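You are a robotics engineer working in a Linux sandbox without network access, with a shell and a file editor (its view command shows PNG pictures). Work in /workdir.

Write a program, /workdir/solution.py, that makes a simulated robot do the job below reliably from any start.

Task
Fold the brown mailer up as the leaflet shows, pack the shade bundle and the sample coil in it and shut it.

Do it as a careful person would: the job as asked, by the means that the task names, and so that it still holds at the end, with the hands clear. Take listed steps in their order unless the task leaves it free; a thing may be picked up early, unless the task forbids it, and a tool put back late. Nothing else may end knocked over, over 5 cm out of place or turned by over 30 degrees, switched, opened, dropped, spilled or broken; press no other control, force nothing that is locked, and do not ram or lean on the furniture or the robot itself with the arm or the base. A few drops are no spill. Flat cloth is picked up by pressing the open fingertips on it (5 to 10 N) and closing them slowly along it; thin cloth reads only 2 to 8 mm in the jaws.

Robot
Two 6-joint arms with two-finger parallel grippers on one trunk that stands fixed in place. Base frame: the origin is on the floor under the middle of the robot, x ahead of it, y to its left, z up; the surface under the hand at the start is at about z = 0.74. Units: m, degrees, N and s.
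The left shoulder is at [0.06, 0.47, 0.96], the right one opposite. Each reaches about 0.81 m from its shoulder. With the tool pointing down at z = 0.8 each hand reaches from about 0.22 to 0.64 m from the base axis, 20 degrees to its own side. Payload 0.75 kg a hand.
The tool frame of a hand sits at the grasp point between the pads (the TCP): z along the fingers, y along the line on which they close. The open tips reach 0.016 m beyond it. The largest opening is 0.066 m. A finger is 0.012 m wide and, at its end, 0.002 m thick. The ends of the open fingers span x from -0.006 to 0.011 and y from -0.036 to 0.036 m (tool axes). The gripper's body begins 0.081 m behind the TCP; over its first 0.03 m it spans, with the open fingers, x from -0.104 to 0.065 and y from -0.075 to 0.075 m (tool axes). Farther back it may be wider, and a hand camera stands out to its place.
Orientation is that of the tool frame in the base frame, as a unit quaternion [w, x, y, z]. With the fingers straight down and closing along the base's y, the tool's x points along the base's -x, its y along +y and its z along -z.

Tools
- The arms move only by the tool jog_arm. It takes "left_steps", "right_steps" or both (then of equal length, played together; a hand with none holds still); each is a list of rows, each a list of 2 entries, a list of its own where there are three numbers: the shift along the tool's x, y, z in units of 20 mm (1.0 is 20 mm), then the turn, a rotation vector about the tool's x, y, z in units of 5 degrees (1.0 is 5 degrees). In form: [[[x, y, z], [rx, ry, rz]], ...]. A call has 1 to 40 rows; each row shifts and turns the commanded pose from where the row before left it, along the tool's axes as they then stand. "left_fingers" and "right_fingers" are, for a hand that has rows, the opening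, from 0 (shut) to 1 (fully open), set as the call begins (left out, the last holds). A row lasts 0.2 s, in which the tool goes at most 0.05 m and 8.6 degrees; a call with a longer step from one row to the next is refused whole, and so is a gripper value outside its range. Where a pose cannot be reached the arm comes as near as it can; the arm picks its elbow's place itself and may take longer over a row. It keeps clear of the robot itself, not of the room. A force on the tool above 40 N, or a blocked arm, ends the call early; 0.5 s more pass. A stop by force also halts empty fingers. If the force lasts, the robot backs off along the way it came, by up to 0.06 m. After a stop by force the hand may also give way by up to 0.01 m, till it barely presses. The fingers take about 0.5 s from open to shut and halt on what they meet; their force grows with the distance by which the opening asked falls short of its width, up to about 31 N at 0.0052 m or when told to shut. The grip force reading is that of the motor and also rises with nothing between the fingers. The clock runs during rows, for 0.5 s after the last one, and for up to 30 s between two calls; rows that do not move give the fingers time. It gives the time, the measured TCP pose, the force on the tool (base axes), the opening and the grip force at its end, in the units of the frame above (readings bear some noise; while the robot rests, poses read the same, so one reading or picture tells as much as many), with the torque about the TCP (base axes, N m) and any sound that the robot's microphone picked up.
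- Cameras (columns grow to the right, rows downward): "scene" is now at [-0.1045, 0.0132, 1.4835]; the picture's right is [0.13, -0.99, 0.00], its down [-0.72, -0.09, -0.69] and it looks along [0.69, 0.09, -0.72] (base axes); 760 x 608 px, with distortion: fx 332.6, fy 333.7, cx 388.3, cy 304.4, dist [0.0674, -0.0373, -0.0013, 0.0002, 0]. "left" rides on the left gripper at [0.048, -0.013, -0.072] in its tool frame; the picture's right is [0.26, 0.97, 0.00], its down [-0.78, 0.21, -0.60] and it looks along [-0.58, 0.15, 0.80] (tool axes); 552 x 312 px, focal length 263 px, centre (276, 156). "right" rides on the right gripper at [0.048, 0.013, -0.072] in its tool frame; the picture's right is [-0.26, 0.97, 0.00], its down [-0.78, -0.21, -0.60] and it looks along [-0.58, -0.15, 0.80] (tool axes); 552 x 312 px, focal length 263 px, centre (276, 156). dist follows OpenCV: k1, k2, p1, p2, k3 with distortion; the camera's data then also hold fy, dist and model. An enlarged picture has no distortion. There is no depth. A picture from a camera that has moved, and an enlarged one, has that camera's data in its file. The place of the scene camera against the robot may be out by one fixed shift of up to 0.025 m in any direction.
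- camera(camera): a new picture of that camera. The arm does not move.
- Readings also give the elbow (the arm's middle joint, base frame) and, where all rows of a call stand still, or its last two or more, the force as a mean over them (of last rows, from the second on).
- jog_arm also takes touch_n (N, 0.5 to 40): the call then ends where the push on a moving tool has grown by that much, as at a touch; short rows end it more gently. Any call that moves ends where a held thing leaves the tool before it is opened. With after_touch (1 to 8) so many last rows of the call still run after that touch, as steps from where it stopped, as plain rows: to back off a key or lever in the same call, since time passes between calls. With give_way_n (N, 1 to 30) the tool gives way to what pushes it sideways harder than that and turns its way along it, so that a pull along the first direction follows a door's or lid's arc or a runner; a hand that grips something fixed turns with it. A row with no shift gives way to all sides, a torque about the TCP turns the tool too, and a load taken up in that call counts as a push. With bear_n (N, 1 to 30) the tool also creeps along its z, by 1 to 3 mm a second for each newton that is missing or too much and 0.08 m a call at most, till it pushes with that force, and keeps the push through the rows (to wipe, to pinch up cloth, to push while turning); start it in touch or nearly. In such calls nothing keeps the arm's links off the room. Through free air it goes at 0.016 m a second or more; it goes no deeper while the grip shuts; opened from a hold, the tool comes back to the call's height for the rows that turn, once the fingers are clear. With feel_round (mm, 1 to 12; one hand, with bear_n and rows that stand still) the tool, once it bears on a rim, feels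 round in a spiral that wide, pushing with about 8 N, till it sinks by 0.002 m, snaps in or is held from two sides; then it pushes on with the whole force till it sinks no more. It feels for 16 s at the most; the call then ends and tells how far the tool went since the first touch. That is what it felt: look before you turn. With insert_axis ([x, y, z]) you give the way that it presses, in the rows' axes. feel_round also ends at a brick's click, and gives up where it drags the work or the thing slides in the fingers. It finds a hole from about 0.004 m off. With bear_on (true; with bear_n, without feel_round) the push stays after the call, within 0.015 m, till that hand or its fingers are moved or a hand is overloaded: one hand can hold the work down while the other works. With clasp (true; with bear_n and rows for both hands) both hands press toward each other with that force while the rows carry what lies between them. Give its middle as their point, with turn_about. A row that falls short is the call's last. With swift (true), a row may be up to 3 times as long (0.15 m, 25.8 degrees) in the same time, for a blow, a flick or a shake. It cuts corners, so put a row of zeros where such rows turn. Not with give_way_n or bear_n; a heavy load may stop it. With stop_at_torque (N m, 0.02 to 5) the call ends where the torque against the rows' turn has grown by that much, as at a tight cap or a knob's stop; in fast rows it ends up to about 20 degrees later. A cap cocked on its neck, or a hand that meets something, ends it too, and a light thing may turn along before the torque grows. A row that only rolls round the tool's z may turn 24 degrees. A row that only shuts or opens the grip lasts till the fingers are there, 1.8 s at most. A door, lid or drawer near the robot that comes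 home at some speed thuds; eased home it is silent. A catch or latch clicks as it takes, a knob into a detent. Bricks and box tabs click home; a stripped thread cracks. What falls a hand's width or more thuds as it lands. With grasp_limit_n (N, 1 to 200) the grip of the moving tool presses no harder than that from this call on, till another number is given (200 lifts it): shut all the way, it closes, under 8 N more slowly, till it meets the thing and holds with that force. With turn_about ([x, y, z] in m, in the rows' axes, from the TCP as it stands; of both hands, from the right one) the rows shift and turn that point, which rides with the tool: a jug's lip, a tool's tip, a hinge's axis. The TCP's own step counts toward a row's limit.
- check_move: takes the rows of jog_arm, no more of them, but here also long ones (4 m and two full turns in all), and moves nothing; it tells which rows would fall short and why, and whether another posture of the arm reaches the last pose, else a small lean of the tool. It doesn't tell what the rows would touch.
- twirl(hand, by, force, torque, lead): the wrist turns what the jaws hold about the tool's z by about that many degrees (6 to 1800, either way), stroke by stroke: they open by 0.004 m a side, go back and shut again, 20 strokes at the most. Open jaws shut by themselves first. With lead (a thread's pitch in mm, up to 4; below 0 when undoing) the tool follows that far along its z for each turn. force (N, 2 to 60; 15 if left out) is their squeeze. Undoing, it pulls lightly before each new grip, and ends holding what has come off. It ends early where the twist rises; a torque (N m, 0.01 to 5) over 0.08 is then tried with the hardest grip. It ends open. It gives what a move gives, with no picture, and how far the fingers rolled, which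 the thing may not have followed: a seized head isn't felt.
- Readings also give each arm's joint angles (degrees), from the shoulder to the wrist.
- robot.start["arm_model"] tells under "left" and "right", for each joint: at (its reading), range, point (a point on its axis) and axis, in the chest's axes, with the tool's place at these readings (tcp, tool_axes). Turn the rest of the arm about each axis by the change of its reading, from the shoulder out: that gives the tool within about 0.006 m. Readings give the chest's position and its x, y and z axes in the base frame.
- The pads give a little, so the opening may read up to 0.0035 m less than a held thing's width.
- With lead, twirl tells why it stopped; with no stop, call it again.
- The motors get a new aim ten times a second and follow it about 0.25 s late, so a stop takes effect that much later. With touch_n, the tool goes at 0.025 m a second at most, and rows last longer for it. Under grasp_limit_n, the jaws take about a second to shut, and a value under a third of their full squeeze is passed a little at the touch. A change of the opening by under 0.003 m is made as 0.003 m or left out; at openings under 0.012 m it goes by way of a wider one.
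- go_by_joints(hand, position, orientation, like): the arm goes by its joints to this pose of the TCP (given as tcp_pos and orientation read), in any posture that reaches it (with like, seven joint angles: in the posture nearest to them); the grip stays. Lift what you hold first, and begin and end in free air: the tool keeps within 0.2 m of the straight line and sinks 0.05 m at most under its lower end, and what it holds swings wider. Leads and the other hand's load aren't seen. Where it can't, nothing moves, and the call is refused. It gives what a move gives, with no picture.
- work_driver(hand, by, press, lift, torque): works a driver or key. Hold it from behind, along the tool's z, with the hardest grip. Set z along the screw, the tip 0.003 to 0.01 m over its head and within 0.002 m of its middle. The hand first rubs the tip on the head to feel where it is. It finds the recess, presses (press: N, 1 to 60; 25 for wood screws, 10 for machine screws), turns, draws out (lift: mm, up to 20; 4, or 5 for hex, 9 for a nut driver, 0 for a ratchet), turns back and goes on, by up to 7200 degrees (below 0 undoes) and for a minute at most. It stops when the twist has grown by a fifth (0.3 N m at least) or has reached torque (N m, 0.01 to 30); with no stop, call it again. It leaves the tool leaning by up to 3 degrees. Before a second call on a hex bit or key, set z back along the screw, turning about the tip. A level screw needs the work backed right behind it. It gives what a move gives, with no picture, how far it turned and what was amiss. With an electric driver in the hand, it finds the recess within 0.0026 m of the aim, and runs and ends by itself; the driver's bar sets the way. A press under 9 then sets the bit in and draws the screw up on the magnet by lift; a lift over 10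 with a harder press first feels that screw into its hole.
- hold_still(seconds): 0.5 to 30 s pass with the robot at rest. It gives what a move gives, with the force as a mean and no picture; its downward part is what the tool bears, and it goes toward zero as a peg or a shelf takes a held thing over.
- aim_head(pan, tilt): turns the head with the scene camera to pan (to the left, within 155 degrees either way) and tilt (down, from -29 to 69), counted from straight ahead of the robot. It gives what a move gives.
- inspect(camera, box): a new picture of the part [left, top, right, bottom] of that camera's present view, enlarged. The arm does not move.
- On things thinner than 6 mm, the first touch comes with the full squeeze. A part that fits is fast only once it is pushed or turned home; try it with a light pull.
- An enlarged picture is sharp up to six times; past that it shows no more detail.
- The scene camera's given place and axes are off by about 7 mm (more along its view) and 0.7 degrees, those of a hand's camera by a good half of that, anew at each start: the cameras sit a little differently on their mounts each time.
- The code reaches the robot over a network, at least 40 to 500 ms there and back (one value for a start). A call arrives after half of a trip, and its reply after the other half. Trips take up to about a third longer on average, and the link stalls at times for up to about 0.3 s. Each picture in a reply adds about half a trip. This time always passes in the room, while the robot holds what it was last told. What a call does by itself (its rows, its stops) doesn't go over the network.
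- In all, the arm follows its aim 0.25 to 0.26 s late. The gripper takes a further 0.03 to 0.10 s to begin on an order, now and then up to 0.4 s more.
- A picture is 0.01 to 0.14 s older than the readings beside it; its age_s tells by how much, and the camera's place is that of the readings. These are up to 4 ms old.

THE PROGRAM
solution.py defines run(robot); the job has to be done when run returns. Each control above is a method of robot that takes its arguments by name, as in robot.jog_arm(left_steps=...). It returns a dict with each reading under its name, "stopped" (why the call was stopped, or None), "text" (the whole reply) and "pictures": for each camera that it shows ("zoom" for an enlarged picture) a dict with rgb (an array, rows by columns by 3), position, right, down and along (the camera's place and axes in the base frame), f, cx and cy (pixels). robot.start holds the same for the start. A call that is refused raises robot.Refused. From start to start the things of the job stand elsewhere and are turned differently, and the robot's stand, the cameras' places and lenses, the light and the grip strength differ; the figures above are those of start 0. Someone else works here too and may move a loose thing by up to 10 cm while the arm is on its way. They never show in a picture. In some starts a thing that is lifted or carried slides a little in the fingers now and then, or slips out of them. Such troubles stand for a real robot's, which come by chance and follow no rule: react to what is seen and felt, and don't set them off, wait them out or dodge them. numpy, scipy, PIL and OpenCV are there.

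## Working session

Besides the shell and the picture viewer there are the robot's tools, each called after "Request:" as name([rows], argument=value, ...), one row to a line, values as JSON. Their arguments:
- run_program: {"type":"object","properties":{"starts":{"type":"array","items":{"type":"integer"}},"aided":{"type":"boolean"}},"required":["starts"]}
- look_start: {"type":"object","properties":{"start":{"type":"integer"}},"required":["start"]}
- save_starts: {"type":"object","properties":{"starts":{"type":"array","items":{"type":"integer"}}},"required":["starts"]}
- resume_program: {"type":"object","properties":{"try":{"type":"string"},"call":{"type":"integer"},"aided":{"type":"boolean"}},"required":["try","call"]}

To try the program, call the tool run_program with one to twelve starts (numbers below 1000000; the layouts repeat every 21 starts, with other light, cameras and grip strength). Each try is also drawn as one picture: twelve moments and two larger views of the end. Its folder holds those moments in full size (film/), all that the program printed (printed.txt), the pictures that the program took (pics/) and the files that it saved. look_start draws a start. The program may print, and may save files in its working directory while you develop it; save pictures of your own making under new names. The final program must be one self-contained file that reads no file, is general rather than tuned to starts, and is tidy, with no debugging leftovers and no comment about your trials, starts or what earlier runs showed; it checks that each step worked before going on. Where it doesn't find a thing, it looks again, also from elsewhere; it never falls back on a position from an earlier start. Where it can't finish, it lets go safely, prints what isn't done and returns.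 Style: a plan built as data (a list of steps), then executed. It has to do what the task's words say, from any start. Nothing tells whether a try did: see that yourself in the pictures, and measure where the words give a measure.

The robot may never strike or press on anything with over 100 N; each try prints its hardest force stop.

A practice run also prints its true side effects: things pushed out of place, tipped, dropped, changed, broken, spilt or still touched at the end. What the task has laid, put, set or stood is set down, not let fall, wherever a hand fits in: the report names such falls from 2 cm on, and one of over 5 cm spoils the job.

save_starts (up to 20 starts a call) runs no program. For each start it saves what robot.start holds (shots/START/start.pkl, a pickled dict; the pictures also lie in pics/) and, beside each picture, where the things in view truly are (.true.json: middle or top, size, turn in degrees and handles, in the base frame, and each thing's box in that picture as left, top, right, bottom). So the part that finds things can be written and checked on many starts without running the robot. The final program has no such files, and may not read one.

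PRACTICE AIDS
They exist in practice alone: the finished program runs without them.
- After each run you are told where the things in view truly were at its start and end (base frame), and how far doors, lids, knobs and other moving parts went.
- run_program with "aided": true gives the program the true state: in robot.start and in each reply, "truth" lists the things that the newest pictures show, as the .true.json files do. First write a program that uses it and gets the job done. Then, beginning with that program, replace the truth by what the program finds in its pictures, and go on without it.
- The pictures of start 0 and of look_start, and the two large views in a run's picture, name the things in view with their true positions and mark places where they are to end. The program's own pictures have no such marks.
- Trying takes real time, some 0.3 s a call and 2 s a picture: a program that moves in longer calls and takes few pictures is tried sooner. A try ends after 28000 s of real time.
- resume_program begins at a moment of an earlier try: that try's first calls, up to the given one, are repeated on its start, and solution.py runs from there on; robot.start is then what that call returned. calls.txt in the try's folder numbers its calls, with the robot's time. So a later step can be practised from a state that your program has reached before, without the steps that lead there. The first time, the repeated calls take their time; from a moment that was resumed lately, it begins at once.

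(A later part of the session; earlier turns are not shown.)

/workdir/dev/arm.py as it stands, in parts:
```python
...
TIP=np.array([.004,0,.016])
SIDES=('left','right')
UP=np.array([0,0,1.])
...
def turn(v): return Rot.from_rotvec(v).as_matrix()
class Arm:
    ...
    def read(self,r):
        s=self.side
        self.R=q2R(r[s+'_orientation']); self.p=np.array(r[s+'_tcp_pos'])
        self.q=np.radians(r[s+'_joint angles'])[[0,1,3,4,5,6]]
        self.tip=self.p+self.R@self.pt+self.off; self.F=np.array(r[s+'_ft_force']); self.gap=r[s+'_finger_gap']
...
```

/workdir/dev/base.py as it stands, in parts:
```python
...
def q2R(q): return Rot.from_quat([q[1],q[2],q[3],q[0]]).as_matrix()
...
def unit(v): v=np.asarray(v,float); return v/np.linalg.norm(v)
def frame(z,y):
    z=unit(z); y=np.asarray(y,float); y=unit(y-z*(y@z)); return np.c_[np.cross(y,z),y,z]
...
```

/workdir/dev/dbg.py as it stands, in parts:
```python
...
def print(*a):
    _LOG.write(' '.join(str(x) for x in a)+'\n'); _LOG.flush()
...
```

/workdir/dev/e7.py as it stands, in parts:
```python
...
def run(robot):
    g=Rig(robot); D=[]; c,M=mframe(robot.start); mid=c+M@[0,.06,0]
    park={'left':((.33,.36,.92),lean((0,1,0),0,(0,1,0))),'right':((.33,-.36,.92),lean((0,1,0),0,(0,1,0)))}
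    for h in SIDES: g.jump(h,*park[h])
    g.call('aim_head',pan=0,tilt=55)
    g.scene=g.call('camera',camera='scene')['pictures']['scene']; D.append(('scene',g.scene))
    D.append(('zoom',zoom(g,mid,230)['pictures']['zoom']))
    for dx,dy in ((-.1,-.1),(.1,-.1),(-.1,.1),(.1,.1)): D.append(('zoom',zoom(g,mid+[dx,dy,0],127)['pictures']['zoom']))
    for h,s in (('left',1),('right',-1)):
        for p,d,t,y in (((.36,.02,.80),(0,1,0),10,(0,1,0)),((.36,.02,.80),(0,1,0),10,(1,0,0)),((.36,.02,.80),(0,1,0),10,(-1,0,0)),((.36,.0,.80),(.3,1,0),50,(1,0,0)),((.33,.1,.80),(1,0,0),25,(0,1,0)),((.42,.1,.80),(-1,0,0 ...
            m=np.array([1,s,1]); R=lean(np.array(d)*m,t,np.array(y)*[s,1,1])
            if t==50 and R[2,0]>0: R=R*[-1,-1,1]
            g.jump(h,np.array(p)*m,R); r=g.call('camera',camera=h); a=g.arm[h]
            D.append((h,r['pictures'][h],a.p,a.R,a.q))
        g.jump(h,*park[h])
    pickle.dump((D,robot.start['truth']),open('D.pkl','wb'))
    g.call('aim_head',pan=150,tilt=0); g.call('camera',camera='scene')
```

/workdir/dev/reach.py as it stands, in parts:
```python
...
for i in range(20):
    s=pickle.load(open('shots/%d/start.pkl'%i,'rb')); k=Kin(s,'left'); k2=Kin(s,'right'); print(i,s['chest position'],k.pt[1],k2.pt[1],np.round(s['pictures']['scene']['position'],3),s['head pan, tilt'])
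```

Request:
run_program(starts=[2,5,12], aided=true)

```text
start 2: the program ran to its end; ended at 62 s after 41 calls; force stops 0; side effects: none; picture: runs/029_start2/film.png
truly, at the start (base frame, m): brown mailer middle [0.341, -0.035, 0.741], turned -90.0 degrees; shade bundle middle [0.622, -0.321, 0.748], turned -50.0 degrees; brown mailer inside top [0.345, -0.035, 0.743], turned -90.0 degrees; sample coil middle [0.448, 0.323, 0.749], turned 30.0 degrees; brown mailer right inner wall middle [0.342, -0.223, 0.741], turned to -0.0 degrees (shut 90.0, open 0.0); brown mailer right wall top middle [0.342, -0.191, 0.741], turned to -0.0 degrees (shut 90.0, open 0.0); brown mailer right outer wall middle [0.342, -0.158, 0.741], turned to -0.0 degrees (shut 90.0, open 0.0); brown mailer right back ear middle [0.421, -0.147, 0.741], turned to 0.0 degrees (shut 90.0, open 0.0); brown mailer left wall top middle [0.341, 0.121, 0.741], turned to -0.0 degrees (shut 90.0, open 0.0); brown mailer right front ear middle [0.262, -0.147, 0.741], turned to -0.0 degrees (shut 90.0, open 0.0); brown mailer left inner wall middle [0.341, 0.153, 0.741], turned to -0.0 degrees (shut 90.0, open 0.0); brown mailer left outer wall middle [0.341, 0.088, 0.741], turned to -0.0 degrees (shut 90.0, open 0.0); brown mailer left front ear middle [0.262, 0.077, 0.741], turned to -0.0 degrees (shut 90.0, open 0.0); brown mailer left back ear middle [0.421, 0.078, 0.741], turned to 0.0 degrees (shut 90.0, open 0.0); brown mailer right lid wing middle [0.502, -0.138, 0.741], turned to 0.0 degrees (shut 90.0, open 0.0); brown mailer back wall middle [0.423, -0.035, 0.741], turned to -0.0 degrees (shut 90.0, open 0.0)
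truly, at the end (base frame, m): brown mailer middle [0.341, -0.035, 0.741], turned -90.0 degrees; shade bundle middle [0.622, -0.321, 0.748], turned -50.0 degrees; sample coil middle [0.448, 0.323, 0.749], turned 30.0 degrees; brown mailer right inner wall middle [0.342, -0.223, 0.741], turned to -0.0 degrees (shut 90.0, open 0.0); brown mailer right wall top middle [0.342, -0.191, 0.741], turned to -0.0 degrees (shut 90.0, open 0.0); brown mailer right outer wall middle [0.342, -0.158, 0.741], turned to -0.0 degrees (shut 90.0, open 0.0); brown mailer left inner wall middle [0.341, 0.153, 0.741], turned to -0.0 degrees (shut 90.0, open 0.0); brown mailer right back ear middle [0.421, -0.147, 0.741], turned to 0.0 degrees (shut 90.0, open 0.0); brown mailer left wall top middle [0.341, 0.121, 0.741], turned to -0.0 degrees (shut 90.0, open 0.0); brown mailer left outer wall middle [0.341, 0.088, 0.741], turned to -0.0 degrees (shut 90.0, open 0.0); brown mailer right lid wing middle [0.502, -0.138, 0.741], turned to 0.0 degrees (shut 90.0, open 0.0); brown mailer left back ear middle [0.421, 0.078, 0.741], turned to 0.0 degrees (shut 90.0, open 0.0); brown mailer left lid wing middle [0.502, 0.069, 0.741], turned to 0.0 degrees (shut 90.0, open 0.0); brown mailer back wall middle [0.423, -0.035, 0.741], turned to -0.0 degrees (shut 90.0, open 0.0); brown mailer lid middle [0.502, -0.035, 0.741], turned to -0.0 degrees (shut 90.0, open 0.0)
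truly, parts that move: brown mailer right inner wall turns from 90 (shut) to 0 (open) degrees: -0 at the start, -0 to -0 on the way, -0 at the end; brown mailer right wall top turns from 90 (shut) to 0 (open) degrees: -0 at the start, -0 to -0 on the way, -0 at the end; brown mailer right outer wall turns from 90 (shut) to 0 (open) degrees: -0 at the start, -0 to -0 on the way, -0 at the end; brown mailer right back ear turns from 90 (shut) to 0 (open) degrees: 0 at the start, 0 to 0 on the way, 0 at the end; brown mailer left wall top turns from 90 (shut) to 0 (open) degrees: -0 at the start, -0 to -0 on the way, -0 at the end; brown mailer right front ear turns from 90 (shut) to 0 (open) degrees: -0 at the start, -0 to -0 on the way, -0 at the end; brown mailer left inner wall turns from 90 (shut) to 0 (open) degrees: -0 at the start, -0 to -0 on the way, -0 at the end; brown mailer left outer wall turns from 90 (shut) to 0 (open) degrees: -0 at the start, -0 to -0 on the way, -0 at the end

start 5: the program ran to its end; ended at 44 s after 41 calls; force stops 0; side effects: none; picture: runs/029_start5/film.png
truly, at the start (base frame, m): brown mailer middle [0.462, 0.013, 0.741], turned 83.0 degrees; shade bundle middle [0.423, -0.354, 0.748], turned -77.0 degrees; brown mailer inside top [0.458, 0.014, 0.743], turned 83.0 degrees; sample coil middle [0.374, 0.308, 0.749], turned -168.0 degrees; brown mailer left back ear middle [0.371, -0.089, 0.741], turned to 0.0 degrees (shut 90.0, open 0.0); brown mailer left lid wing middle [0.291, -0.071, 0.741], turned to 0.0 degrees (shut 90.0, open 0.0); brown mailer left outer wall middle [0.448, -0.109, 0.741], turned to -0.0 degrees (shut 90.0, open 0.0); brown mailer left wall top middle [0.445, -0.141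, 0.741], turned to -0.0 degrees (shut 90.0, open 0.0); brown mailer left inner wall middle [0.441, -0.173, 0.741], turned to -0.0 degrees (shut 90.0, open 0.0); brown mailer right lid wing middle [0.315, 0.135, 0.741], turned to 0.0 degrees (shut 90.0, open 0.0); brown mailer back wall middle [0.382, 0.023, 0.741], turned to -0.0 degrees (shut 90.0, open 0.0); brown mailer lid middle [0.303, 0.032, 0.741], turned to -0.0 degrees (shut 90.0, open 0.0); brown mailer right back ear middle [0.396, 0.134, 0.741], turned to 0.0 degrees (shut 90.0, open 0.0); brown mailer tuck flap middle [0.228, 0.04, 0.741], turned to -0.0 degrees (shut 90.0, open 0.0); brown mailer left front ear middle [0.529, -0.107, 0.741], turned to -0.0 degrees (shut 90.0, open 0.0); brown mailer right outer wall middle [0.476, 0.136, 0.741], turned to -0.0 degrees (shut 90.0, open 0.0)
truly, at the end (base frame, m): brown mailer middle [0.462, 0.013, 0.741], turned 83.0 degrees; shade bundle middle [0.423, -0.354, 0.748], turned -77.0 degrees; brown mailer inside top [0.458, 0.014, 0.743], turned 83.0 degrees; sample coil middle [0.374, 0.308, 0.749], turned -168.0 degrees; brown mailer left inner wall middle [0.441, -0.173, 0.741], turned to -0.0 degrees (shut 90.0, open 0.0); brown mailer right inner wall middle [0.484, 0.2, 0.741], turned to -0.0 degrees (shut 90.0, open 0.0); brown mailer right lid wing middle [0.315, 0.135, 0.741], turned to 0.0 degrees (shut 90.0, open 0.0); brown mailer right back ear middle [0.396, 0.134, 0.741], turned to 0.0 degrees (shut 90.0, open 0.0); brown mailer left wall top middle [0.445, -0.141, 0.741], turned to -0.0 degrees (shut 90.0, open 0.0); brown mailer right wall top middle [0.48, 0.168, 0.741], turned to -0.0 degrees (shut 90.0, open 0.0); brown mailer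 right outer wall middle [0.476, 0.136, 0.741], turned to -0.0 degrees (shut 90.0, open 0.0); brown mailer left back ear middle [0.371, -0.089, 0.741], turned to 0.0 degrees (shut 90.0, open 0.0); brown mailer left outer wall middle [0.448, -0.109, 0.741], turned to -0.0 degrees (shut 90.0, open 0.0); brown mailer left front ear middle [0.529, -0.107, 0.741], turned to -0.0 degrees (shut 90.0, open 0.0); brown mailer right front ear middle [0.554, 0.116, 0.741], turned to -0.0 degrees (shut 90.0, open 0.0); brown mailer lid middle [0.303, 0.032, 0.741], turned to -0.0 degrees (shut 90.0, open 0.0)
truly, parts that move: brown mailer left back ear turns from 90 (shut) to 0 (open) degrees: 0 at the start, 0 to 0 on the way, 0 at the end; brown mailer left lid wing turns from 90 (shut) to 0 (open) degrees: 0 at the start, 0 to 0 on the way, 0 at the end; brown mailer left outer wall turns from 90 (shut) to 0 (open) degrees: -0 at the start, -0 to -0 on the way, -0 at the end; brown mailer left wall top turns from 90 (shut) to 0 (open) degrees: -0 at the start, -0 to -0 on the way, -0 at the end; brown mailer left inner wall turns from 90 (shut) to 0 (open) degrees: -0 at the start, -0 to -0 on the way, -0 at the end; brown mailer right lid wing turns from 90 (shut) to 0 (open) degrees: 0 at the start, 0 to 0 on the way, 0 at the end; brown mailer back wall turns from 90 (shut) to 0 (open) degrees: -0 at the start, -0 to -0 on the way, -0 at the end; brown mailer lid turns from 90 (shut) to 0 (open) degrees: -0 at the start, -0 to -0 on the way, -0 at the end

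start 12: the program ran to its end; ended at 44 s after 41 calls; force stops 0; side effects: none; picture: runs/029_start12/film.png
truly, at the start (base frame, m): brown mailer middle [0.401, 0.007, 0.741], turned -43.0 degrees; shade bundle middle [0.534, -0.311, 0.748], turned -62.0 degrees; brown mailer inside top [0.404, 0.01, 0.743], turned -43.0 degrees; sample coil middle [0.325, 0.315, 0.749], turned 19.0 degrees; brown mailer front wall middle [0.347, -0.052, 0.741], turned to 0.0 degrees (shut 90.0, open 0.0); brown mailer right front ear middle [0.43, -0.127, 0.741], turned to -0.0 degrees (shut 90.0, open 0.0); brown mailer left wall top middle [0.286, 0.113, 0.741], turned to -0.0 degrees (shut 90.0, open 0.0); brown mailer left inner wall middle [0.263, 0.134, 0.741], turned to -0.0 degrees (shut 90.0, open 0.0); brown mailer left outer wall middle [0.311, 0.091, 0.741], turned to -0.0 degrees (shut 90.0, open 0.0); brown mailer left front ear middle [0.265, 0.025, 0.741], turned to -0.0 degrees (shut 90.0, open 0.0); brown mailer right outer wall middle [0.492, -0.076, 0.741], turned to -0.0 degrees (shut 90.0, open 0.0); brown mailer left back ear middle [0.372, 0.142, 0.741], turned to 0.0 degrees (shut 90.0, open 0.0); brown mailer right wall top middle [0.516, -0.098, 0.741], turned to -0.0 degrees (shut 90.0, open 0.0); brown mailer right inner wall middle [0.539, -0.12, 0.741], turned to -0.0 degrees (shut 90.0, open 0.0); brown mailer back wall middle [0.456, 0.067, 0.741], turned to -0.0 degrees (shut 90.0, open 0.0); brown mailer left lid wing middle [0.434, 0.196, 0.741], turned to 0.0 degrees (shut 90.0, open 0.0)
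truly, at the end (base frame, m): brown mailer middle [0.401, 0.007, 0.741], turned -43.0 degrees; shade bundle middle [0.534, -0.311, 0.748], turned -62.0 degrees; brown mailer inside top [0.404, 0.01, 0.743], turned -43.0 degrees; sample coil middle [0.325, 0.315, 0.749], turned 19.0 degrees; brown mailer left lid wing middle [0.434, 0.196, 0.741], turned to 0.0 degrees (shut 90.0, open 0.0); brown mailer left back ear middle [0.372, 0.142, 0.741], turned to 0.0 degrees (shut 90.0, open 0.0); brown mailer left inner wall middle [0.263, 0.134, 0.741], turned to -0.0 degrees (shut 90.0, open 0.0); brown mailer left wall top middle [0.286, 0.113, 0.741], turned to -0.0 degrees (shut 90.0, open 0.0); brown mailer right front ear middle [0.43, -0.127, 0.741], turned to -0.0 degrees (shut 90.0, open 0.0); brown mailer left outer wall middle [0.311, 0.091, 0.741], turned to -0.0 degrees (shut 90.0, open 0.0); brown mailer tuck flap middle [0.561, 0.181, 0.741], turned to -0.0 degrees (shut 90.0, open 0.0); brown mailer lid middle [0.51, 0.125, 0.741], turned to -0.0 degrees (shut 90.0, open 0.0); brown mailer front wall middle [0.347, -0.052, 0.741], turned to 0.0 degrees (shut 90.0, open 0.0); brown mailer right inner wall middle [0.539, -0.12, 0.741], turned to -0.0 degrees (shut 90.0, open 0.0); brown mailer back wall middle [0.456, 0.067, 0.741], turned to -0.0 degrees (shut 90.0, open 0.0); brown mailer right outer wall middle [0.492, -0.076, 0.741], turned to -0.0 degrees (shut 90.0, open 0.0)
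truly, parts that move: brown mailer front wall turns from 90 (shut) to 0 (open) degrees: 0 at the start, 0 to 0 on the way, 0 at the end; brown mailer right front ear turns from 90 (shut) to 0 (open) degrees: -0 at the start, -0 to -0 on the way, -0 at the end; brown mailer left wall top turns from 90 (shut) to 0 (open) degrees: -0 at the start, -0 to -0 on the way, -0 at the end; brown mailer left inner wall turns from 90 (shut) to 0 (open) degrees: -0 at the start, -0 to -0 on the way, -0 at the end; brown mailer left outer wall turns from 90 (shut) to 0 (open) degrees: -0 at the start, -0 to -0 on the way, -0 at the end; brown mailer left front ear turns from 90 (shut) to 0 (open) degrees: -0 at the start, -0 to -0 on the way, -0 at the end; brown mailer right outer wall turns from 90 (shut) to 0 (open) degrees: -0 at the start, -0 to -0 on the way, -0 at the end; brown mailer left back ear turns from 90 (shut) to 0 (open) degrees: 0 at the start, 0 to 0 on the way, 0 at the end
```

```bash
cd /workdir; cat > dev/rect.py <<'E'
import pickle,cv2,sys
exec(open('dev/base.py').read())
def project(c,P):
    d=P-np.array(c['position']); z=d@c['along']; x=d@c['right']/z; y=d@c['down']/z
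    if c.get('dist') is not None and np.any(c['dist']):
        k1,k2,p1,p2,k3=c['dist']; r=x*x+y*y; s=1+r*(k1+r*(k2+r*k3)); x,y=x*s+2*p1*x*y+p2*(r+2*x*x),y*s+p1*(r+2*y*y)+2*p2*x*y
    return np.stack([c['cx']+c['f']*x,c['cy']+c.get('fy',c['f'])*y],-1)
if __name__=='__main__':
    D,T=pickle.load(open('runs/029_start12/D.pkl','rb')); m=[t for t in T if t['name']=='brown mailer'][0]
    print({k:v for k,v in D[0][1].items() if k!='rgb'}); print({k:v for k,v in D[1][1].items() if k!='rgb'},D[1][1]['rgb'].shape)
    M=Rot.from_rotvec([0,0,np.radians(m['yaw'])]).as_matrix(); c=np.array([*m['centre'][:2],.743])
    xs,ys=np.meshgrid(np.arange(-250,250,.5),np.arange(290,-140,-.5)); P=c+np.stack([xs,ys,0*xs],-1)@M.T/1e3
    out=None
    for d in D[1:6]:
        uv=project(d[1],P).astype(np.float32); im=cv2.remap(d[1]['rgb'],uv[...,0],uv[...,1],cv2.INTER_CUBIC)
        ok=(uv[...,0]>2)&(uv[...,1]>2)&(uv[...,0]<d[1]['rgb'].shape[1]-3)&(uv[...,1]<d[1]['rgb'].shape[0]-3)
        out=im if out is None else np.where(ok[...,None],im,out)
    cv2.imwrite('pics/rect.png',out[...,::-1])
E
python3 dev/rect.py
```

```text
{'position': array([-0.1158,  0.    ,  1.4685]), 'right': array([ 0.0009, -1.    ,  0.    ]), 'down': array([-0.8187, -0.0007, -0.5742]), 'along': array([ 0.5742,  0.0005, -0.8187]), 'f': 336.2, 'cx': 388.3, 'cy': 304.4, 'fy': 337.3, 'dist': array([ 0.0674, -0.0373, -0.0013,  0.0002,  0.    ]), 'model': 'radial', 'age_s': 0.025}
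{'position': array([-0.1158,  0.    ,  1.4685]), 'right': array([ 0.0008, -1.    ,  0.    ]), 'down': array([-0.8187, -0.0007, -0.5742]), 'along': array([ 0.5742,  0.0005, -0.8187]), 'f': 1118.7, 'cx': 442.8, 'cy': 350.1, 'age_s': 0.048} (607, 760, 3)
```

View /workdir/pics/rect.png

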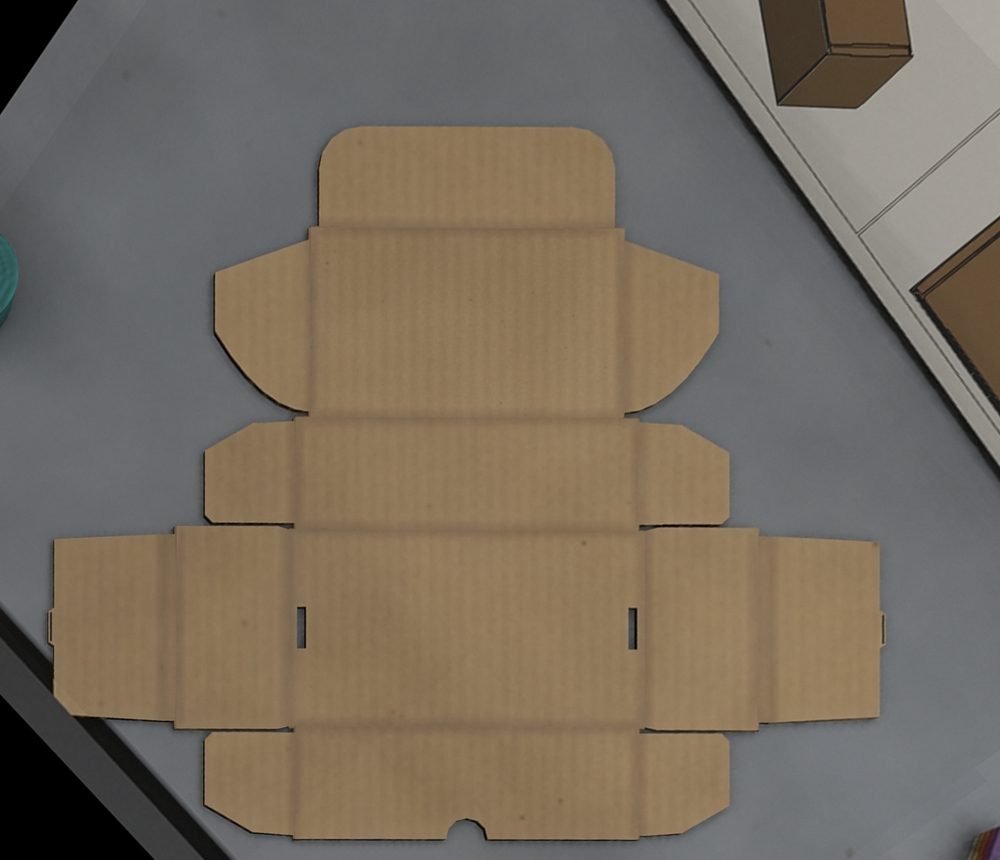

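```bash
cd /workdir; python3 - <<'E'
import cv2,numpy as np
ims=[]
for i in range(20):
    im=cv2.imread('shots/%d/pics/000_scene.png'%i)[130:480,130:680]; im=cv2.resize(im,(275,175),interpolation=cv2.INTER_AREA); cv2.putText(im,str(i),(3,14),0,.5,(0,0,255),1); ims.append(im)
cv2.imwrite('pics/m.png',np.vstack([np.hstack(ims[i:i+4]) for i in range(0,20,4)]))
E
```

```text
(no output)
```

View /workdir/pics/m.png

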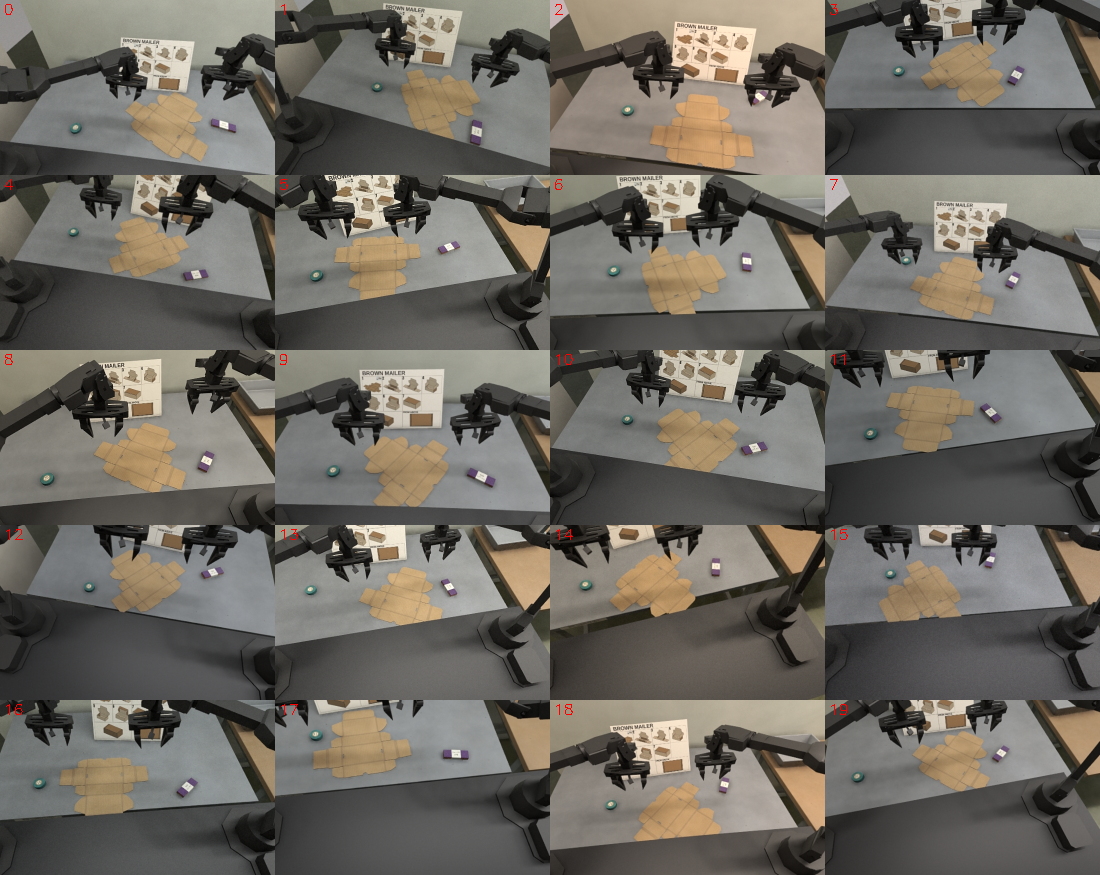

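```bash
cd /workdir; cat > dev/rect2.py <<'E'
__name__='x'; exec(open('dev/rect.py').read())
import json,glob
ims=[]
for i in range(20):
    c=pickle.load(open('shots/%d/start.pkl'%i,'rb'))['pictures']['scene']
    T={t['name']:t for t in json.load(open('shots/%d/pics/000_scene.true.json'%i))['things']}
    c=dict(c); c['position']=np.array(c['position'])+SH if 'SH' in dir() else c['position']
    ys,xs=np.meshgrid(np.arange(.55,-.55,-.004),np.arange(.85,.1,-.004)); P=np.stack([xs,ys,0*xs+.74],-1)
    uv=project(c,P).astype(np.float32); im=cv2.remap(c['rgb'],uv[...,0],uv[...,1],cv2.INTER_LINEAR)[...,::-1].copy()
    px=lambda x,y:(int((.55-y)/.004),int((.85-x)/.004))
    for x in (.2,.3,.6,.7): cv2.line(im,px(x,.55),px(x,.4),(0,0,255)); cv2.line(im,px(x,-.55),px(x,-.4),(0,0,255)); cv2.circle(im,px(x,0),1,(0,0,255))
    for k in ('shade bundle','sample coil','brown mailer'):
        if k in T: cv2.circle(im,px(*T[k]['centre'][:2]),2,(255,0,0),-1)
    cv2.putText(im,str(i),(3,14),0,.5,(0,255,255),1); ims.append(im)
cv2.imwrite('pics/m.png',np.vstack([np.hstack(ims[i:i+4]) for i in range(0,20,4)]))
E
python3 dev/rect2.py
```

```text
(no output)
```

View /workdir/pics/m.png

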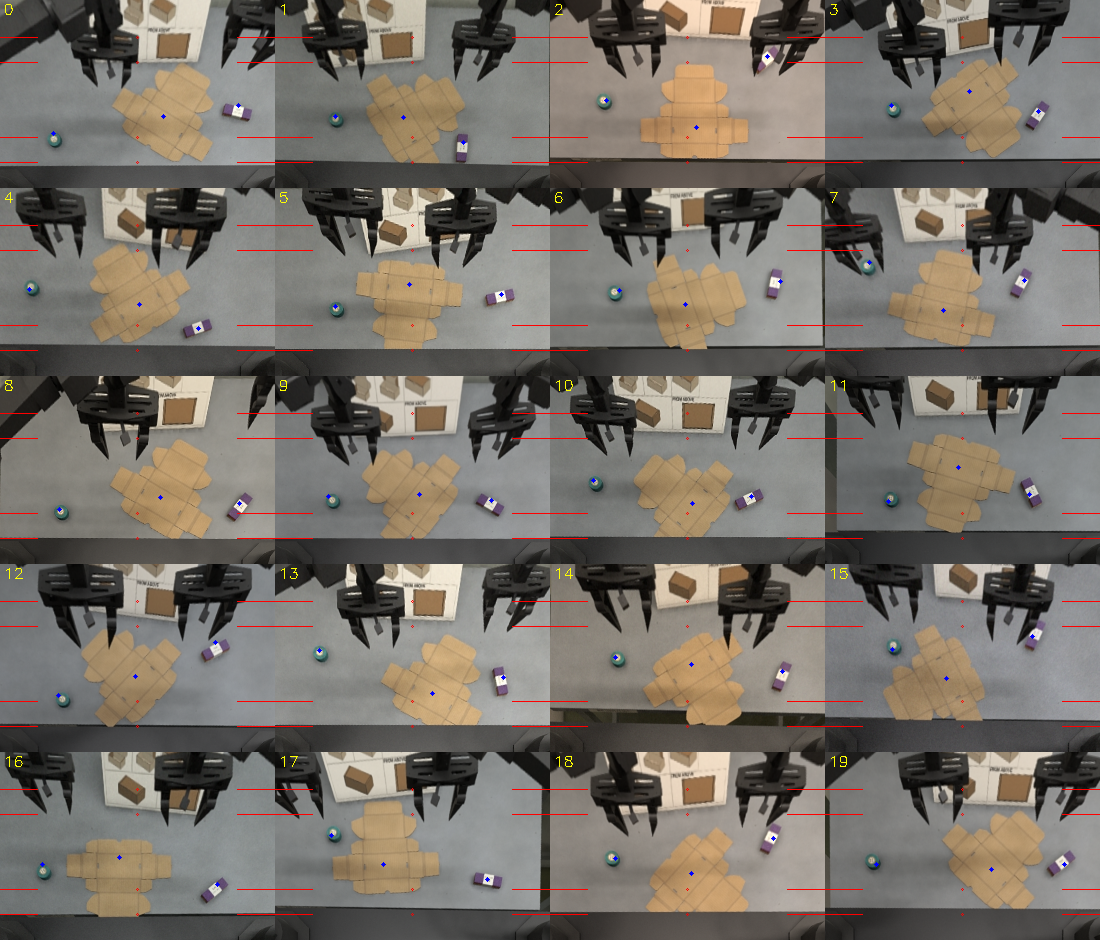

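```bash
cd /workdir
cat > dev/model.py <<'E'
CARD = .0028


def mirrored(half):
    return half + [(-x, y) for x, y in half[::-1]]


def panel_table():
    """Panels of the flat blank in mm: name -> (parent, point on the crease, outward direction, outline)."""
    ear = [(90, 54), (133, 54.3), (137, 58.5), (137, 91.5), (112.5, 106.3), (90, 107.5)]
    wing = [(82.2, 112.5), (88, 113.5), (97, 116.5), (106, 122), (116, 131), (124, 141.5), (131.7, 154), (131.7, 185.5), (82.2, 203)]
    panels = {
        'base': (None, None, None, mirrored([(93.3, -51.5), (93.3, 51.5)])),
        'front': ('base', (0, -51.5), (0, -1), mirrored([(4, -99), (9, -103), (10.5, -108.7), (90, -108.7), (90, -51.5)])),
        'back': ('base', (0, 51.5), (0, 1), mirrored([(90, 51.5), (90, 110.3)])),
        'lid': ('back', (0, 110.3), (0, 1), mirrored([(82.2, 110.3), (82.2, 210)])),
        'tuck': ('lid', (0, 210), (0, 1), mirrored([(77.5, 210), (77.5, 243), (75, 253), (70, 259), (63, 262.5), (57, 263.5)]))}
    for s, side in ((-1, 'left'), (1, 'right')):
        for name, parent, x, outline in (
                ('front ear', 'front', 90, [(x, -y) for x, y in ear]),
                ('back ear', 'back', 90, ear),
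                ('wing', 'lid', 82.2, wing),
                ('outer', 'base', 93.3, [(93.3, -52.3), (152.3, -52.3), (152.3, 52.3), (93.3, 52.3)]),
                ('top', side + ' outer', 152.3, [(152.3, -48.5), (159.1, -48.5), (159.1, 48.5), (152.3, 48.5)]),
                ('inner', side + ' top', 159.1, [(159.1, -48.5), (215.6, -45.7), (215.6, 45.7), (159.1, 48.5)])):
            panels[side + ' ' + name] = (parent, (s * x, 0), (s, 0), [(s * x, y) for x, y in outline])
    return panels


PANELS = panel_table()


class Mailer:
    """Place (x, y, yaw in degrees) and crease angles of the mailer."""

    def __init__(self, x, y, yaw, angles=()):
        self.state = {'x': x, 'y': y, 'yaw': yaw, **{name: 0. for name in PANELS if name != 'base'}, **dict(angles)}

    def changed(self, changes):
        return Mailer(0, 0, 0, {**self.state, **changes})

    @property
    def axes(self):
        return turn(UP * np.radians(self.state['yaw']))

    def at(self, x, y, z=0):
        """Base-frame point for mailer coordinates in mm, z counted from the table."""
        return np.array([self.state['x'], self.state['y'], TABLE]) + self.axes @ np.array([x, y, z]) / 1e3

    def frames(self):
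        """Rotation and shift that carry each panel's flat coordinates (m, from the card's middle) to the base frame."""
        out = {'base': (self.axes, self.at(0, 0) + UP * CARD / 2)}
        for name, (parent, point, way, _) in PANELS.items():
            if parent:
                R, t = out[parent]
                fold = turn(np.array([way[1], -way[0], 0]) * np.radians(self.state[name]))
                point = np.array([*point, 0]) / 1e3
                out[name] = (R @ fold, t + R @ (point - fold @ point))
        return out
E
cat > dev/see.py <<'E'
def project(view, points):
    d = points - view['position']
    z = np.maximum(d @ view['along'], .01)
    x, y = d @ view['right'] / z, d @ view['down'] / z
    if 'dist' in view:
        k1, k2, p1, p2, k3 = view['dist']
        r = np.minimum(x * x + y * y, 2.5)
        s = 1 + r * (k1 + r * (k2 + r * k3))
        x, y = x * s + 2 * p1 * x * y + p2 * (r + 2 * x * x), y * s + p1 * (r + 2 * y * y) + 2 * p2 * x * y
    return np.stack([view['cx'] + view['f'] * x, view['cy'] + view.get('fy', view['f']) * y], -1)


def sample(image, uv, border=0):
    uv = uv.astype(np.float32)
    return cv2.remap(image, uv[..., 0], uv[..., 1], cv2.INTER_LINEAR, borderValue=border)


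def shifted(view, change):
    """The view with its camera shifted (m) and turned (rad), in base axes."""
    R = turn(change[3:])
    return {**view, 'position': view['position'] + change[:3], **{k: R @ view[k] for k in ('right', 'down', 'along')}}


def rim_points(spacing):
    rims = {}
    for name, (_, _, _, outline) in PANELS.items():
        corners = np.array(outline, float)
        sign = np.sign(np.sum(corners[:, 0] * np.roll(corners[:, 1], -1) - corners[:, 1] * np.roll(corners[:, 0], -1)))
        points, outward = [], []
        for a, b in zip(corners, np.roll(corners, -1, 0)):
            n = int(round(np.linalg.norm(b - a) / spacing))
            for k in range(n):
                points.append(a + (b - a) * (k + .5) / n)
                outward.append(sign * unit([b[1] - a[1], a[0] - b[0]]))
        rims[name] = [np.pad(np.array(v), ((0, 0), (0, 1))) / 1e3 for v in (corners, points, outward)]
    return rims


RIMS = rim_points(5)


def outline(mailer, view):
    """Picture places of all panels' corners, rim points and points 1 mm outside those, on the faces that the camera sees."""
    corners, points, beyond = [], [], []
    for name, (R, t) in mailer.frames().items():
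        c, p, n = RIMS[name]
        t = t + R[:, 2] * CARD / 2 * np.sign((view['position'] - t - R @ c[0]) @ R[:, 2])
        corners.append(c @ R.T + t)
        points.append(p @ R.T + t)
        beyond.append((p + n) @ R.T + t)
    return [project(view, c) for c in corners], project(view, np.vstack(points)), project(view, np.vstack(beyond))


def silhouette(corners, shape):
    mask = np.zeros(shape[:2], np.uint8)
    for c in corners:
        cv2.fillPoly(mask, [np.round(np.clip(c, -3e3, 3e3) * 8).astype(np.int32)], 1, shift=3)
    return mask
E
cat > dev/t1.py <<'E'
import pickle,cv2,sys
from scipy.optimize import least_squares
TABLE=.74
for f in 'base arm model see'.split(): exec(open('dev/%s.py'%f).read())
def cardness(view):
    rgb=cv2.GaussianBlur(view['rgb'].astype(np.float32),(0,0),.8)+3
    warm=np.log(rgb[...,0]/rgb[...,2]); lum=rgb.mean(2); bright=lum>55
    v=warm[bright]; lo,hi=np.percentile(v,[3,97])
    for _ in range(8): lo,hi=np.median(v[v<(lo+hi)/2]),np.median(v[v>=(lo+hi)/2])
    card=np.clip((warm-lo)/(hi-lo),0,1)*np.clip((lum-35)/25,0,1)
    dark=cv2.dilate(cv2.morphologyEx((~bright).astype(np.uint8),cv2.MORPH_OPEN,np.ones((7,7))),np.ones((5,5)))
    return card.astype(np.float32),(1-dark).astype(np.float32)
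def matches(m,view,card,known,reach):
    corners,p,b=outline(m,view); ahead=np.roll(p,-1,0)-p; n=b-p; L=np.linalg.norm(n,axis=1); n/=L[:,None]+1e-9
    mask=silhouette(corners,card.shape)
    k=np.arange(-reach-3,reach+4); uv=p[:,None]+n[:,None]*k[None,:,None]
    free=(sample(mask,p[:,None]+n[:,None]*np.array([2.5,5])[None,:,None])==0).all(1)
    c=sample(card,uv); kn=sample(known,uv)
    step=(c[:,:-6]+c[:,1:-5]+c[:,2:-4]-c[:,4:-2]-c[:,5:-1]-c[:,6:])/3*(kn[:,:-6]*kn[:,6:]>.99)
    i=np.argmax(step*(1-.4*np.abs(k[3:-3])/reach),1); r=np.arange(len(p)); ii=np.clip(i,1,2*reach-1)
    s0,s1,s2=step[r,ii-1],step[r,ii],step[r,ii+1]; off=ii-reach+np.clip((s2-s0)/(2*(2*s1-s0-s2)+1e-6),-1,1)
    ok=free&(step[r,i]>.45)
    return ok,p+n*off[:,None],n
def fitcam(m,view,prior=(.03,.1),reaches=(40,30,20,12,8,5,3)):
    card,known=cardness(view); x=np.zeros(6)
    for reach in reaches:
        ok,t,n=matches(m,shifted(view,x),card,known,reach)
        f=lambda x:np.r_[((outline(m,shifted(view,x))[1]-t)*n).sum(1)[ok],x[:3]/prior[0],x[3:]/prior[1]]
        s=least_squares(f,x,loss='cauchy',f_scale=reach/4,x_scale=.01); x=s.x
    return x,ok.sum(),np.median(np.abs(s.fun))
def draw(m,view):
    im=view['rgb'][...,::-1].copy()
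    for c in outline(m,view)[0]: cv2.polylines(im,[np.round(np.clip(c,-3e3,3e3)*8).astype(np.int32)],True,(0,0,255),1,cv2.LINE_AA,3)
    return im
def exact(T):
    T={t['name']:t for t in T}; m=T['brown mailer']; return Mailer(*m['centre'][:2],m['yaw'])
if __name__=='__main__':
  np.set_printoptions(precision=1)
  for st in (2,5,12):
    D,T=pickle.load(open('runs/029_start%d/D.pkl'%st,'rb')); m=exact(T); ims=[]
    x,n,e=fitcam(m,D[1][1],reaches=(60,50,40,30,20,12,8,5,3)); print(st,'scene',x[:3]*1e3,np.degrees(x[3:]),n,e)
    for d in D[6:]:
        v=d[1]; x,n,e=fitcam(m,v); tip=d[2]+d[3]@TIP; true=v['position']+x[:3]+turn(x[3:])@(tip-v['position'])
        print(d[0],np.degrees(d[4]).round(0),'tip err',(true-tip)*1e3,'rot',np.degrees(x[3:]),'tool',(true-tip)@d[3]*1e3,np.degrees(x[3:])@d[3],n,'%.2f'%e); ims.append(cv2.resize(draw(m,shifted(v,x)),(276,156),interpolation=cv2.INTER_AREA))
    ims+=[ims[0]*0]*2
    if st==5: cv2.imwrite('pics/m.png',np.vstack([np.hstack(ims[i:i+4]) for i in range(0,16,4)]))
E
time python3 dev/t1.py
```

```text
2 scene [20.  4.  9.] [-0.9  0.9  0. ] 297 0.40187639900483924
left [54. 42. 76.  7. 56. 50.] tip err [ 1.  -2.9 -4.9] rot [ 0.3 -0.8  4.7] tool [-1.1 -2.1  5.2] [-0.3 -1.4 -4.5] 86 0.15
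left [ 54.  42.  75.   7.  57. -39.] tip err [-0.4 -7.2 -5.5] rot [-0.4 -1.2  4.2] tool [-6.3 -0.4  6.6] [-1.8 -0.5 -4. ] 107 0.29
left [ 54.  42.  77.   7.  55. 140.] tip err [-3.8  0.6 -6.5] rot [ 0.6 -0.5  4. ] tool [-1.5  3.7  6.4] [ 1.1 -0.5 -3.9] 66 0.10
left [  42.   43.   90.   69.   47. -103.] tip err [-50.1  12.7 -12.3] rot [ 6.5  2.6 21.1] tool [ 17.7 -49.   10.2] [-13.9   2.6 -17.2] 20 0.16
left [45. 45. 74. 18. 81. 39.] tip err [-0.9  0.9 -9.9] rot [ 3.4 -2.5  3.5] tool [-3.5  0.7  9.3] [-1.5 -2.4 -4.7] 69 0.19
left [ 50.  38.  85. -15.  50.  59.] tip err [ 2.6 -2.7 -4.1] rot [-0.5 -2.1  3.6] tool [-1.6 -2.9  4.5] [-0.3 -2.  -3.7] 80 0.23
left [54. 38. 68. -0. 76. 54.] tip err [ 2.4 -0.4 -6. ] rot [ 0.4 -2.1  4.3] tool [-2.6 -0.6  5.9] [-0.3 -2.  -4.4] 114 0.21
right [54. 42. 76.  7. 56. 50.] tip err [-4.6 -0.1 -1.2] rot [-1.1 -0.6  2. ] tool [ 4.6 -0.2  1.2] [ 1.2 -0.3 -2. ] 75 0.17
right [ 54.  42.  75.   7.  56. -39.] tip err [-2.4 -4.9 -2. ] rot [-1.5 -0.8  1.4] tool [5.2 2.3 1.2] [ 0.5  1.5 -1.5] 79 0.14
right [ 54.  42.  77.   7.  55. 139.] tip err [ 2.3  4.  -0.8] rot [-1.4 -0.7  1.6] tool [3.8 2.3 1.3] [-0.4 -1.4 -1.7] 46 0.14
right [  42.   43.   90.   69.   48. -103.] tip err [-5.5 18.1 -8.3] rot [-1.7  0.6  1.9] tool [-6.   1.  19.7] [-1.8  1.9 -0.4] 35 0.12
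right [45. 45. 74. 18. 81. 39.] tip err [-3.2  0.   1.1] rot [-1.3  0.2  1.5] tool [3.4 0.  0.4] [ 1.8  0.2 -0.8] 61 0.11
right [ 50.  38.  85. -15.  50.  59.] tip err [-4.2  1.9 -1. ] rot [-1.4 -0.5  1.7] tool [ 4.4  1.9 -0.1] [ 1.  -0.6 -2. ] 94 0.13
right [54. 38. 68. -0. 76. 54.] tip err [-3.9  1.  -0.2] rot [-1.4 -0.7  1.3] tool [3.9 0.9 0.3] [ 1.4 -0.7 -1.2] 147 0.20
5 scene [12.9  4.4 25.1] [-0.   0.7 -0.5] 292 0.30796774621962675
left [54. 42. 76.  7. 56. 50.] tip err [4.4 8.5 6. ] rot [ 1.6  1.  -3. ] tool [-4.3  7.5 -7.3] [-1.6  1.4  2.8] 114 0.26
left [ 54.  42.  75.   7.  56. -39.] tip err [6.2 3.8 6. ] rot [ 1.4  0.7 -2.9] tool [ 2.7  6.1 -6.6] [1.2 1.4 2.7] 91 0.22
left [ 54.  42.  77.   7.  55. 140.] tip err [0.7 5.4 6.9] rot [ 1.4  1.  -3.1] tool [-4.3 -0.5 -7.7] [-1.4 -1.4  2.9] 88 0.17
left [  42.   43.   90.   69.   47. -104.] tip err [ -0.  -32.2  34.7] rot [19.4 -3.3 -2.5] tool [-47.3   0.    0.8] [-0.3 19.8 -0.4] 47 0.89
left [45. 45. 74. 18. 81. 39.] tip err [7.1 7.  9.6] rot [-0.   1.4 -3.4] tool [ -2.3   7.1 -11.7] [-1.5  1.3  3.1] 59 0.22
left [ 50.  38.  85. -15.  50.  58.] tip err [4.1 7.  4.4] rot [ 3.   0.6 -2.5] tool [-4.9  7.2 -3.2] [-2.3  0.5  3.1] 80 0.37
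left [54. 38. 68. -0. 76. 54.] tip err [5.6 8.1 6.5] rot [ 1.6  1.2 -2.9] tool [-5.5  8.3 -6.3] [-1.7  1.1  2.9] 98 0.23
right [54. 42. 76.  7. 56. 50.] tip err [4.5 1.9 0.8] rot [1.2 0.2 1.5] tool [-4.5  2.  -0.6] [-1.2  0.4 -1.5] 111 0.23
right [ 54.  42.  75.   7.  56. -39.] tip err [1.2 4.8 2.6] rot [1.4 0.2 1.8] tool [-5.1 -1.1 -1.9] [-0.5 -1.3 -1.8] 92 0.25
right [ 54.  42.  77.   7.  55. 139.] tip err [ 0.9 -2.   0.5] rot [1.5 0.5 1.5] tool [-1.9  0.8 -0.8] [ 0.8  1.5 -1.5] 86 0.25
right [  42.   43.   90.   69.   48. -104.] tip err [ 0. -0.  0.] rot [0. 0. 0.] tool [ 0.  0. -0.] [-0. -0.  0.] 5 0.00
right [45. 45. 74. 18. 81. 39.] tip err [ 2.8  1.8 -1.4] rot [4.1 0.1 2. ] tool [-3.1  1.9  0. ] [-2.8  0.1 -3.6] 54 0.30
right [ 50.  38.  85. -14.  50.  58.] tip err [ 2.6  1.5 -0.3] rot [0.2 0.7 1.5] tool [-2.4  1.5  0.8] [-0.6  0.7 -1.4] 77 0.21
right [54. 38. 68. -0. 76. 54.] tip err [4.6 2.6 0.2] rot [1.2 1.2 1.9] tool [-4.6  2.7 -0.4] [-1.2  1.1 -1.9] 106 0.18
12 scene [ 6.1  7.2 25.2] [-0.1 -0.3  0.1] 321 0.5936427318391762
left [54. 42. 76.  7. 56. 50.] tip err [-5.4  6.   8.1] rot [-1.4  1.1  0.1] tool [ 5.5  4.7 -8.7] [ 1.4  1.  -0.2] 102 0.38
left [ 54.  42.  75.   7.  56. -39.] tip err [11.4 11.2 13.4] rot [-1.   4.7 -1.7] tool [  8.8  11.3 -15.2] [ 4.9 -0.9  1. ] 76 0.43
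left [ 54.  42.  77.   7.  55. 139.] tip err [ 0.7 -0.1 10.2] rot [-0.7  2.   0.4] tool [  1.6  -0.5 -10. ] [-1.9  0.8 -0.7] 90 0.16
left [  42.   43.   90.   69.   48. -104.] tip err [-0.  0.  0.] rot [0. 0. 0.] tool [ 0. -0.  0.] [0. 0. 0.] 0 0.00
left [45. 45. 74. 18. 81. 39.] tip err [ 0.  -1.5 13.5] rot [-1.2  1.9  0.4] tool [  5.9  -1.4 -12.1] [1.2 1.9 0.2] 53 0.19
left [ 50.  38.  85. -15.  50.  59.] tip err [-7.3  3.2  7.1] rot [-0.8  1.9  0.6] tool [ 5.5  3.4 -8.4] [ 0.6  1.9 -0.7] 58 0.24
left [54. 38. 68. -0. 76. 54.] tip err [-5.4  1.9  8.1] rot [-1.   1.9  0.1] tool [ 5.5  2.3 -7.9] [1.  1.9 0. ] 124 0.19
right [54. 42. 76.  7. 56. 50.] tip err [-8.7  5.9  7.8] rot [-0.5 -0.1  0.4] tool [ 8.7  7.  -6.7] [ 0.5 -0.1 -0.4] 99 0.22
right [ 54.  42.  76.   7.  56. -39.] tip err [-7.7 -6.1  6.2] rot [-0.5 -0.4  0.2] tool [ 5.2  7.7 -6.9] [ 0.3  0.5 -0.2] 130 0.26
right [ 54.  42.  77.   7.  55. 139.] tip err [ 1.6  6.4 11.9] rot [ 2.8 -2.7  0.5] tool [  8.1   1.5 -10.8] [-2.6  2.7 -0.9] 58 0.27
right [  42.   43.   90.   69.   47. -103.] tip err [-6.1 -3.8  2.9] rot [-1.6 -0.7  2. ] tool [ 0.4  7.  -3.3] [-1.   2.  -1.4] 78 0.36
right [45. 45. 74. 18. 81. 39.] tip err [-4.8 10.5 10. ] rot [-2.5  0.7  0.3] tool [ 8.7 10.4 -7.1] [2.3 0.7 0.8] 46 0.29
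right [ 50.  38.  85. -15.  50.  59.] tip err [-10.7  10.2   7. ] rot [-1.9  1.  -0.1] tool [ 8.7 10.  -9.6] [ 1.8  0.9 -0.4] 73 0.35
right [54. 38. 68. -0. 76. 55.] tip err [-7.5  7.8  7.4] rot [-0.8  0.1 -0. ] tool [ 7.7  7.4 -7.5] [0.8 0.1 0. ] 105 0.13
real	0m16.711s
user	0m16.631s
sys	0m0.184s
```

View /workdir/pics/m.png

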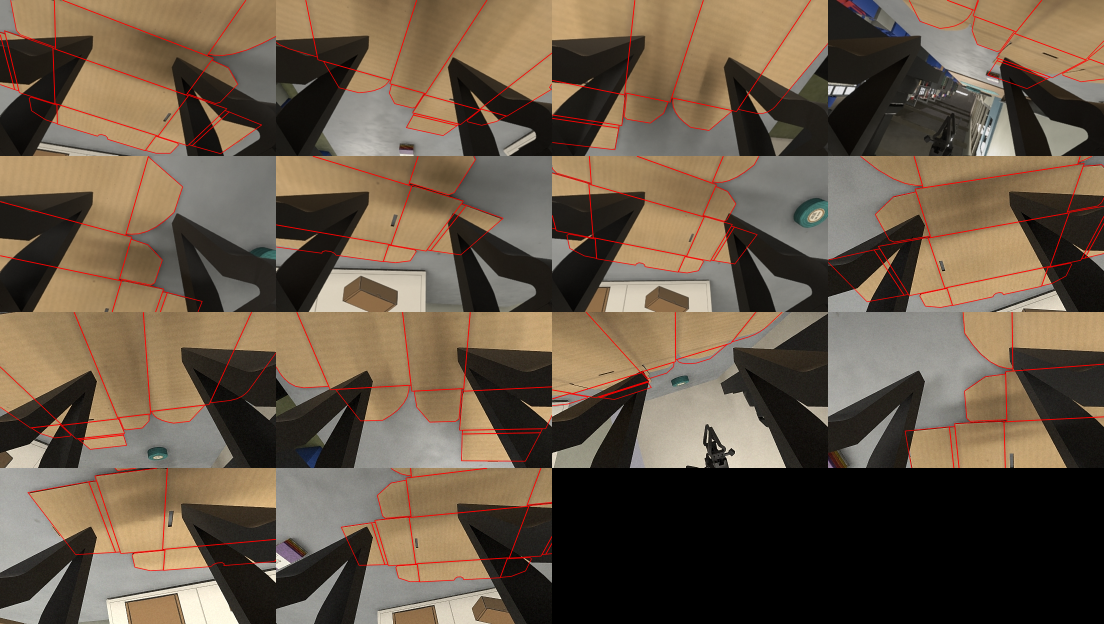

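```bash
cd /workdir; cat > dev/t2.py <<'E'
__name__='x'; exec(open('dev/t1.py').read())
ims=[]
for h in SIDES:
    row=[]
    D,T=pickle.load(open('runs/029_start5/D.pkl','rb')); d=[d for d in D if d[0]==h][2]; v=d[1]
    print(h,(v['position']-d[2])@d[3],[(v[k]@d[3]) for k in ('right','down','along')],v['f'])
    for s in (-1,1):
        P=np.array([[x,s*.033,.016] for x in (-.006,0,.004,.011)])@d[3].T+d[2]; uv=project(v,P); u0,v0=(uv[2]-45).astype(int); print(u0,v0,uv.round(1).tolist())
        im=(255*(v['rgb'][v0:v0+90,u0:u0+90,::-1]/255)**.6).astype(np.uint8); im=cv2.resize(im,None,fx=5,fy=5,interpolation=cv2.INTER_CUBIC)
        for q in uv: cv2.circle(im,tuple(((q-[u0,v0]+.5)*5).astype(int).tolist()),2,(0,0,255),-1)
        row.append(im)
    ims.append(np.hstack(row))
cv2.imwrite('pics/m.png',np.vstack(ims))
for i in range(0,20,4):
    s=pickle.load(open('shots/%d/start.pkl'%i,'rb')); v=s['pictures']['left']; print(i,(v['position']-s['left_tcp_pos'])@q2R(s['left_orientation']),v['f'],v['along']@q2R(s['left_orientation']))
E
python3 dev/t2.py
```

```text
left [ 0.0478 -0.0121 -0.0727] [array([ 0.2564,  0.9666, -0.0015]), array([-0.7755,  0.2049, -0.597 ]), array([-0.5768,  0.1543,  0.8022])] 262.6
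142 45 [[185.6, 114.8], [186.5, 100.6], [187.2, 90.4], [188.5, 71.5]]
312 86 [[347.4, 151.2], [353.6, 139.5], [357.9, 131.2], [366.0, 115.9]]
right [ 0.0493  0.0123 -0.0722] [array([-0.256 ,  0.9667, -0.0006]), array([-0.7758, -0.2058, -0.5965]), array([-0.5766, -0.1522,  0.8027])] 262.6
149 90 [[204.7, 155.0], [198.6, 143.5], [194.3, 135.4], [186.3, 120.2]]
319 50 [[365.9, 119.1], [364.9, 105.1], [364.2, 95.1], [363.0, 76.5]]
0 [ 0.049  -0.012  -0.0724] 262.6 [-0.5767  0.152   0.8027]
4 [ 0.0487 -0.0123 -0.0722] 262.6 [-0.5772  0.1516  0.8024]
8 [ 0.048  -0.012  -0.0724] 262.6 [-0.5758  0.1528  0.8031]
12 [ 0.0475 -0.0128 -0.0723] 262.6 [-0.5755  0.1528  0.8034]
16 [ 0.0479 -0.0137 -0.0726] 262.6 [-0.5777  0.1551  0.8014]
```

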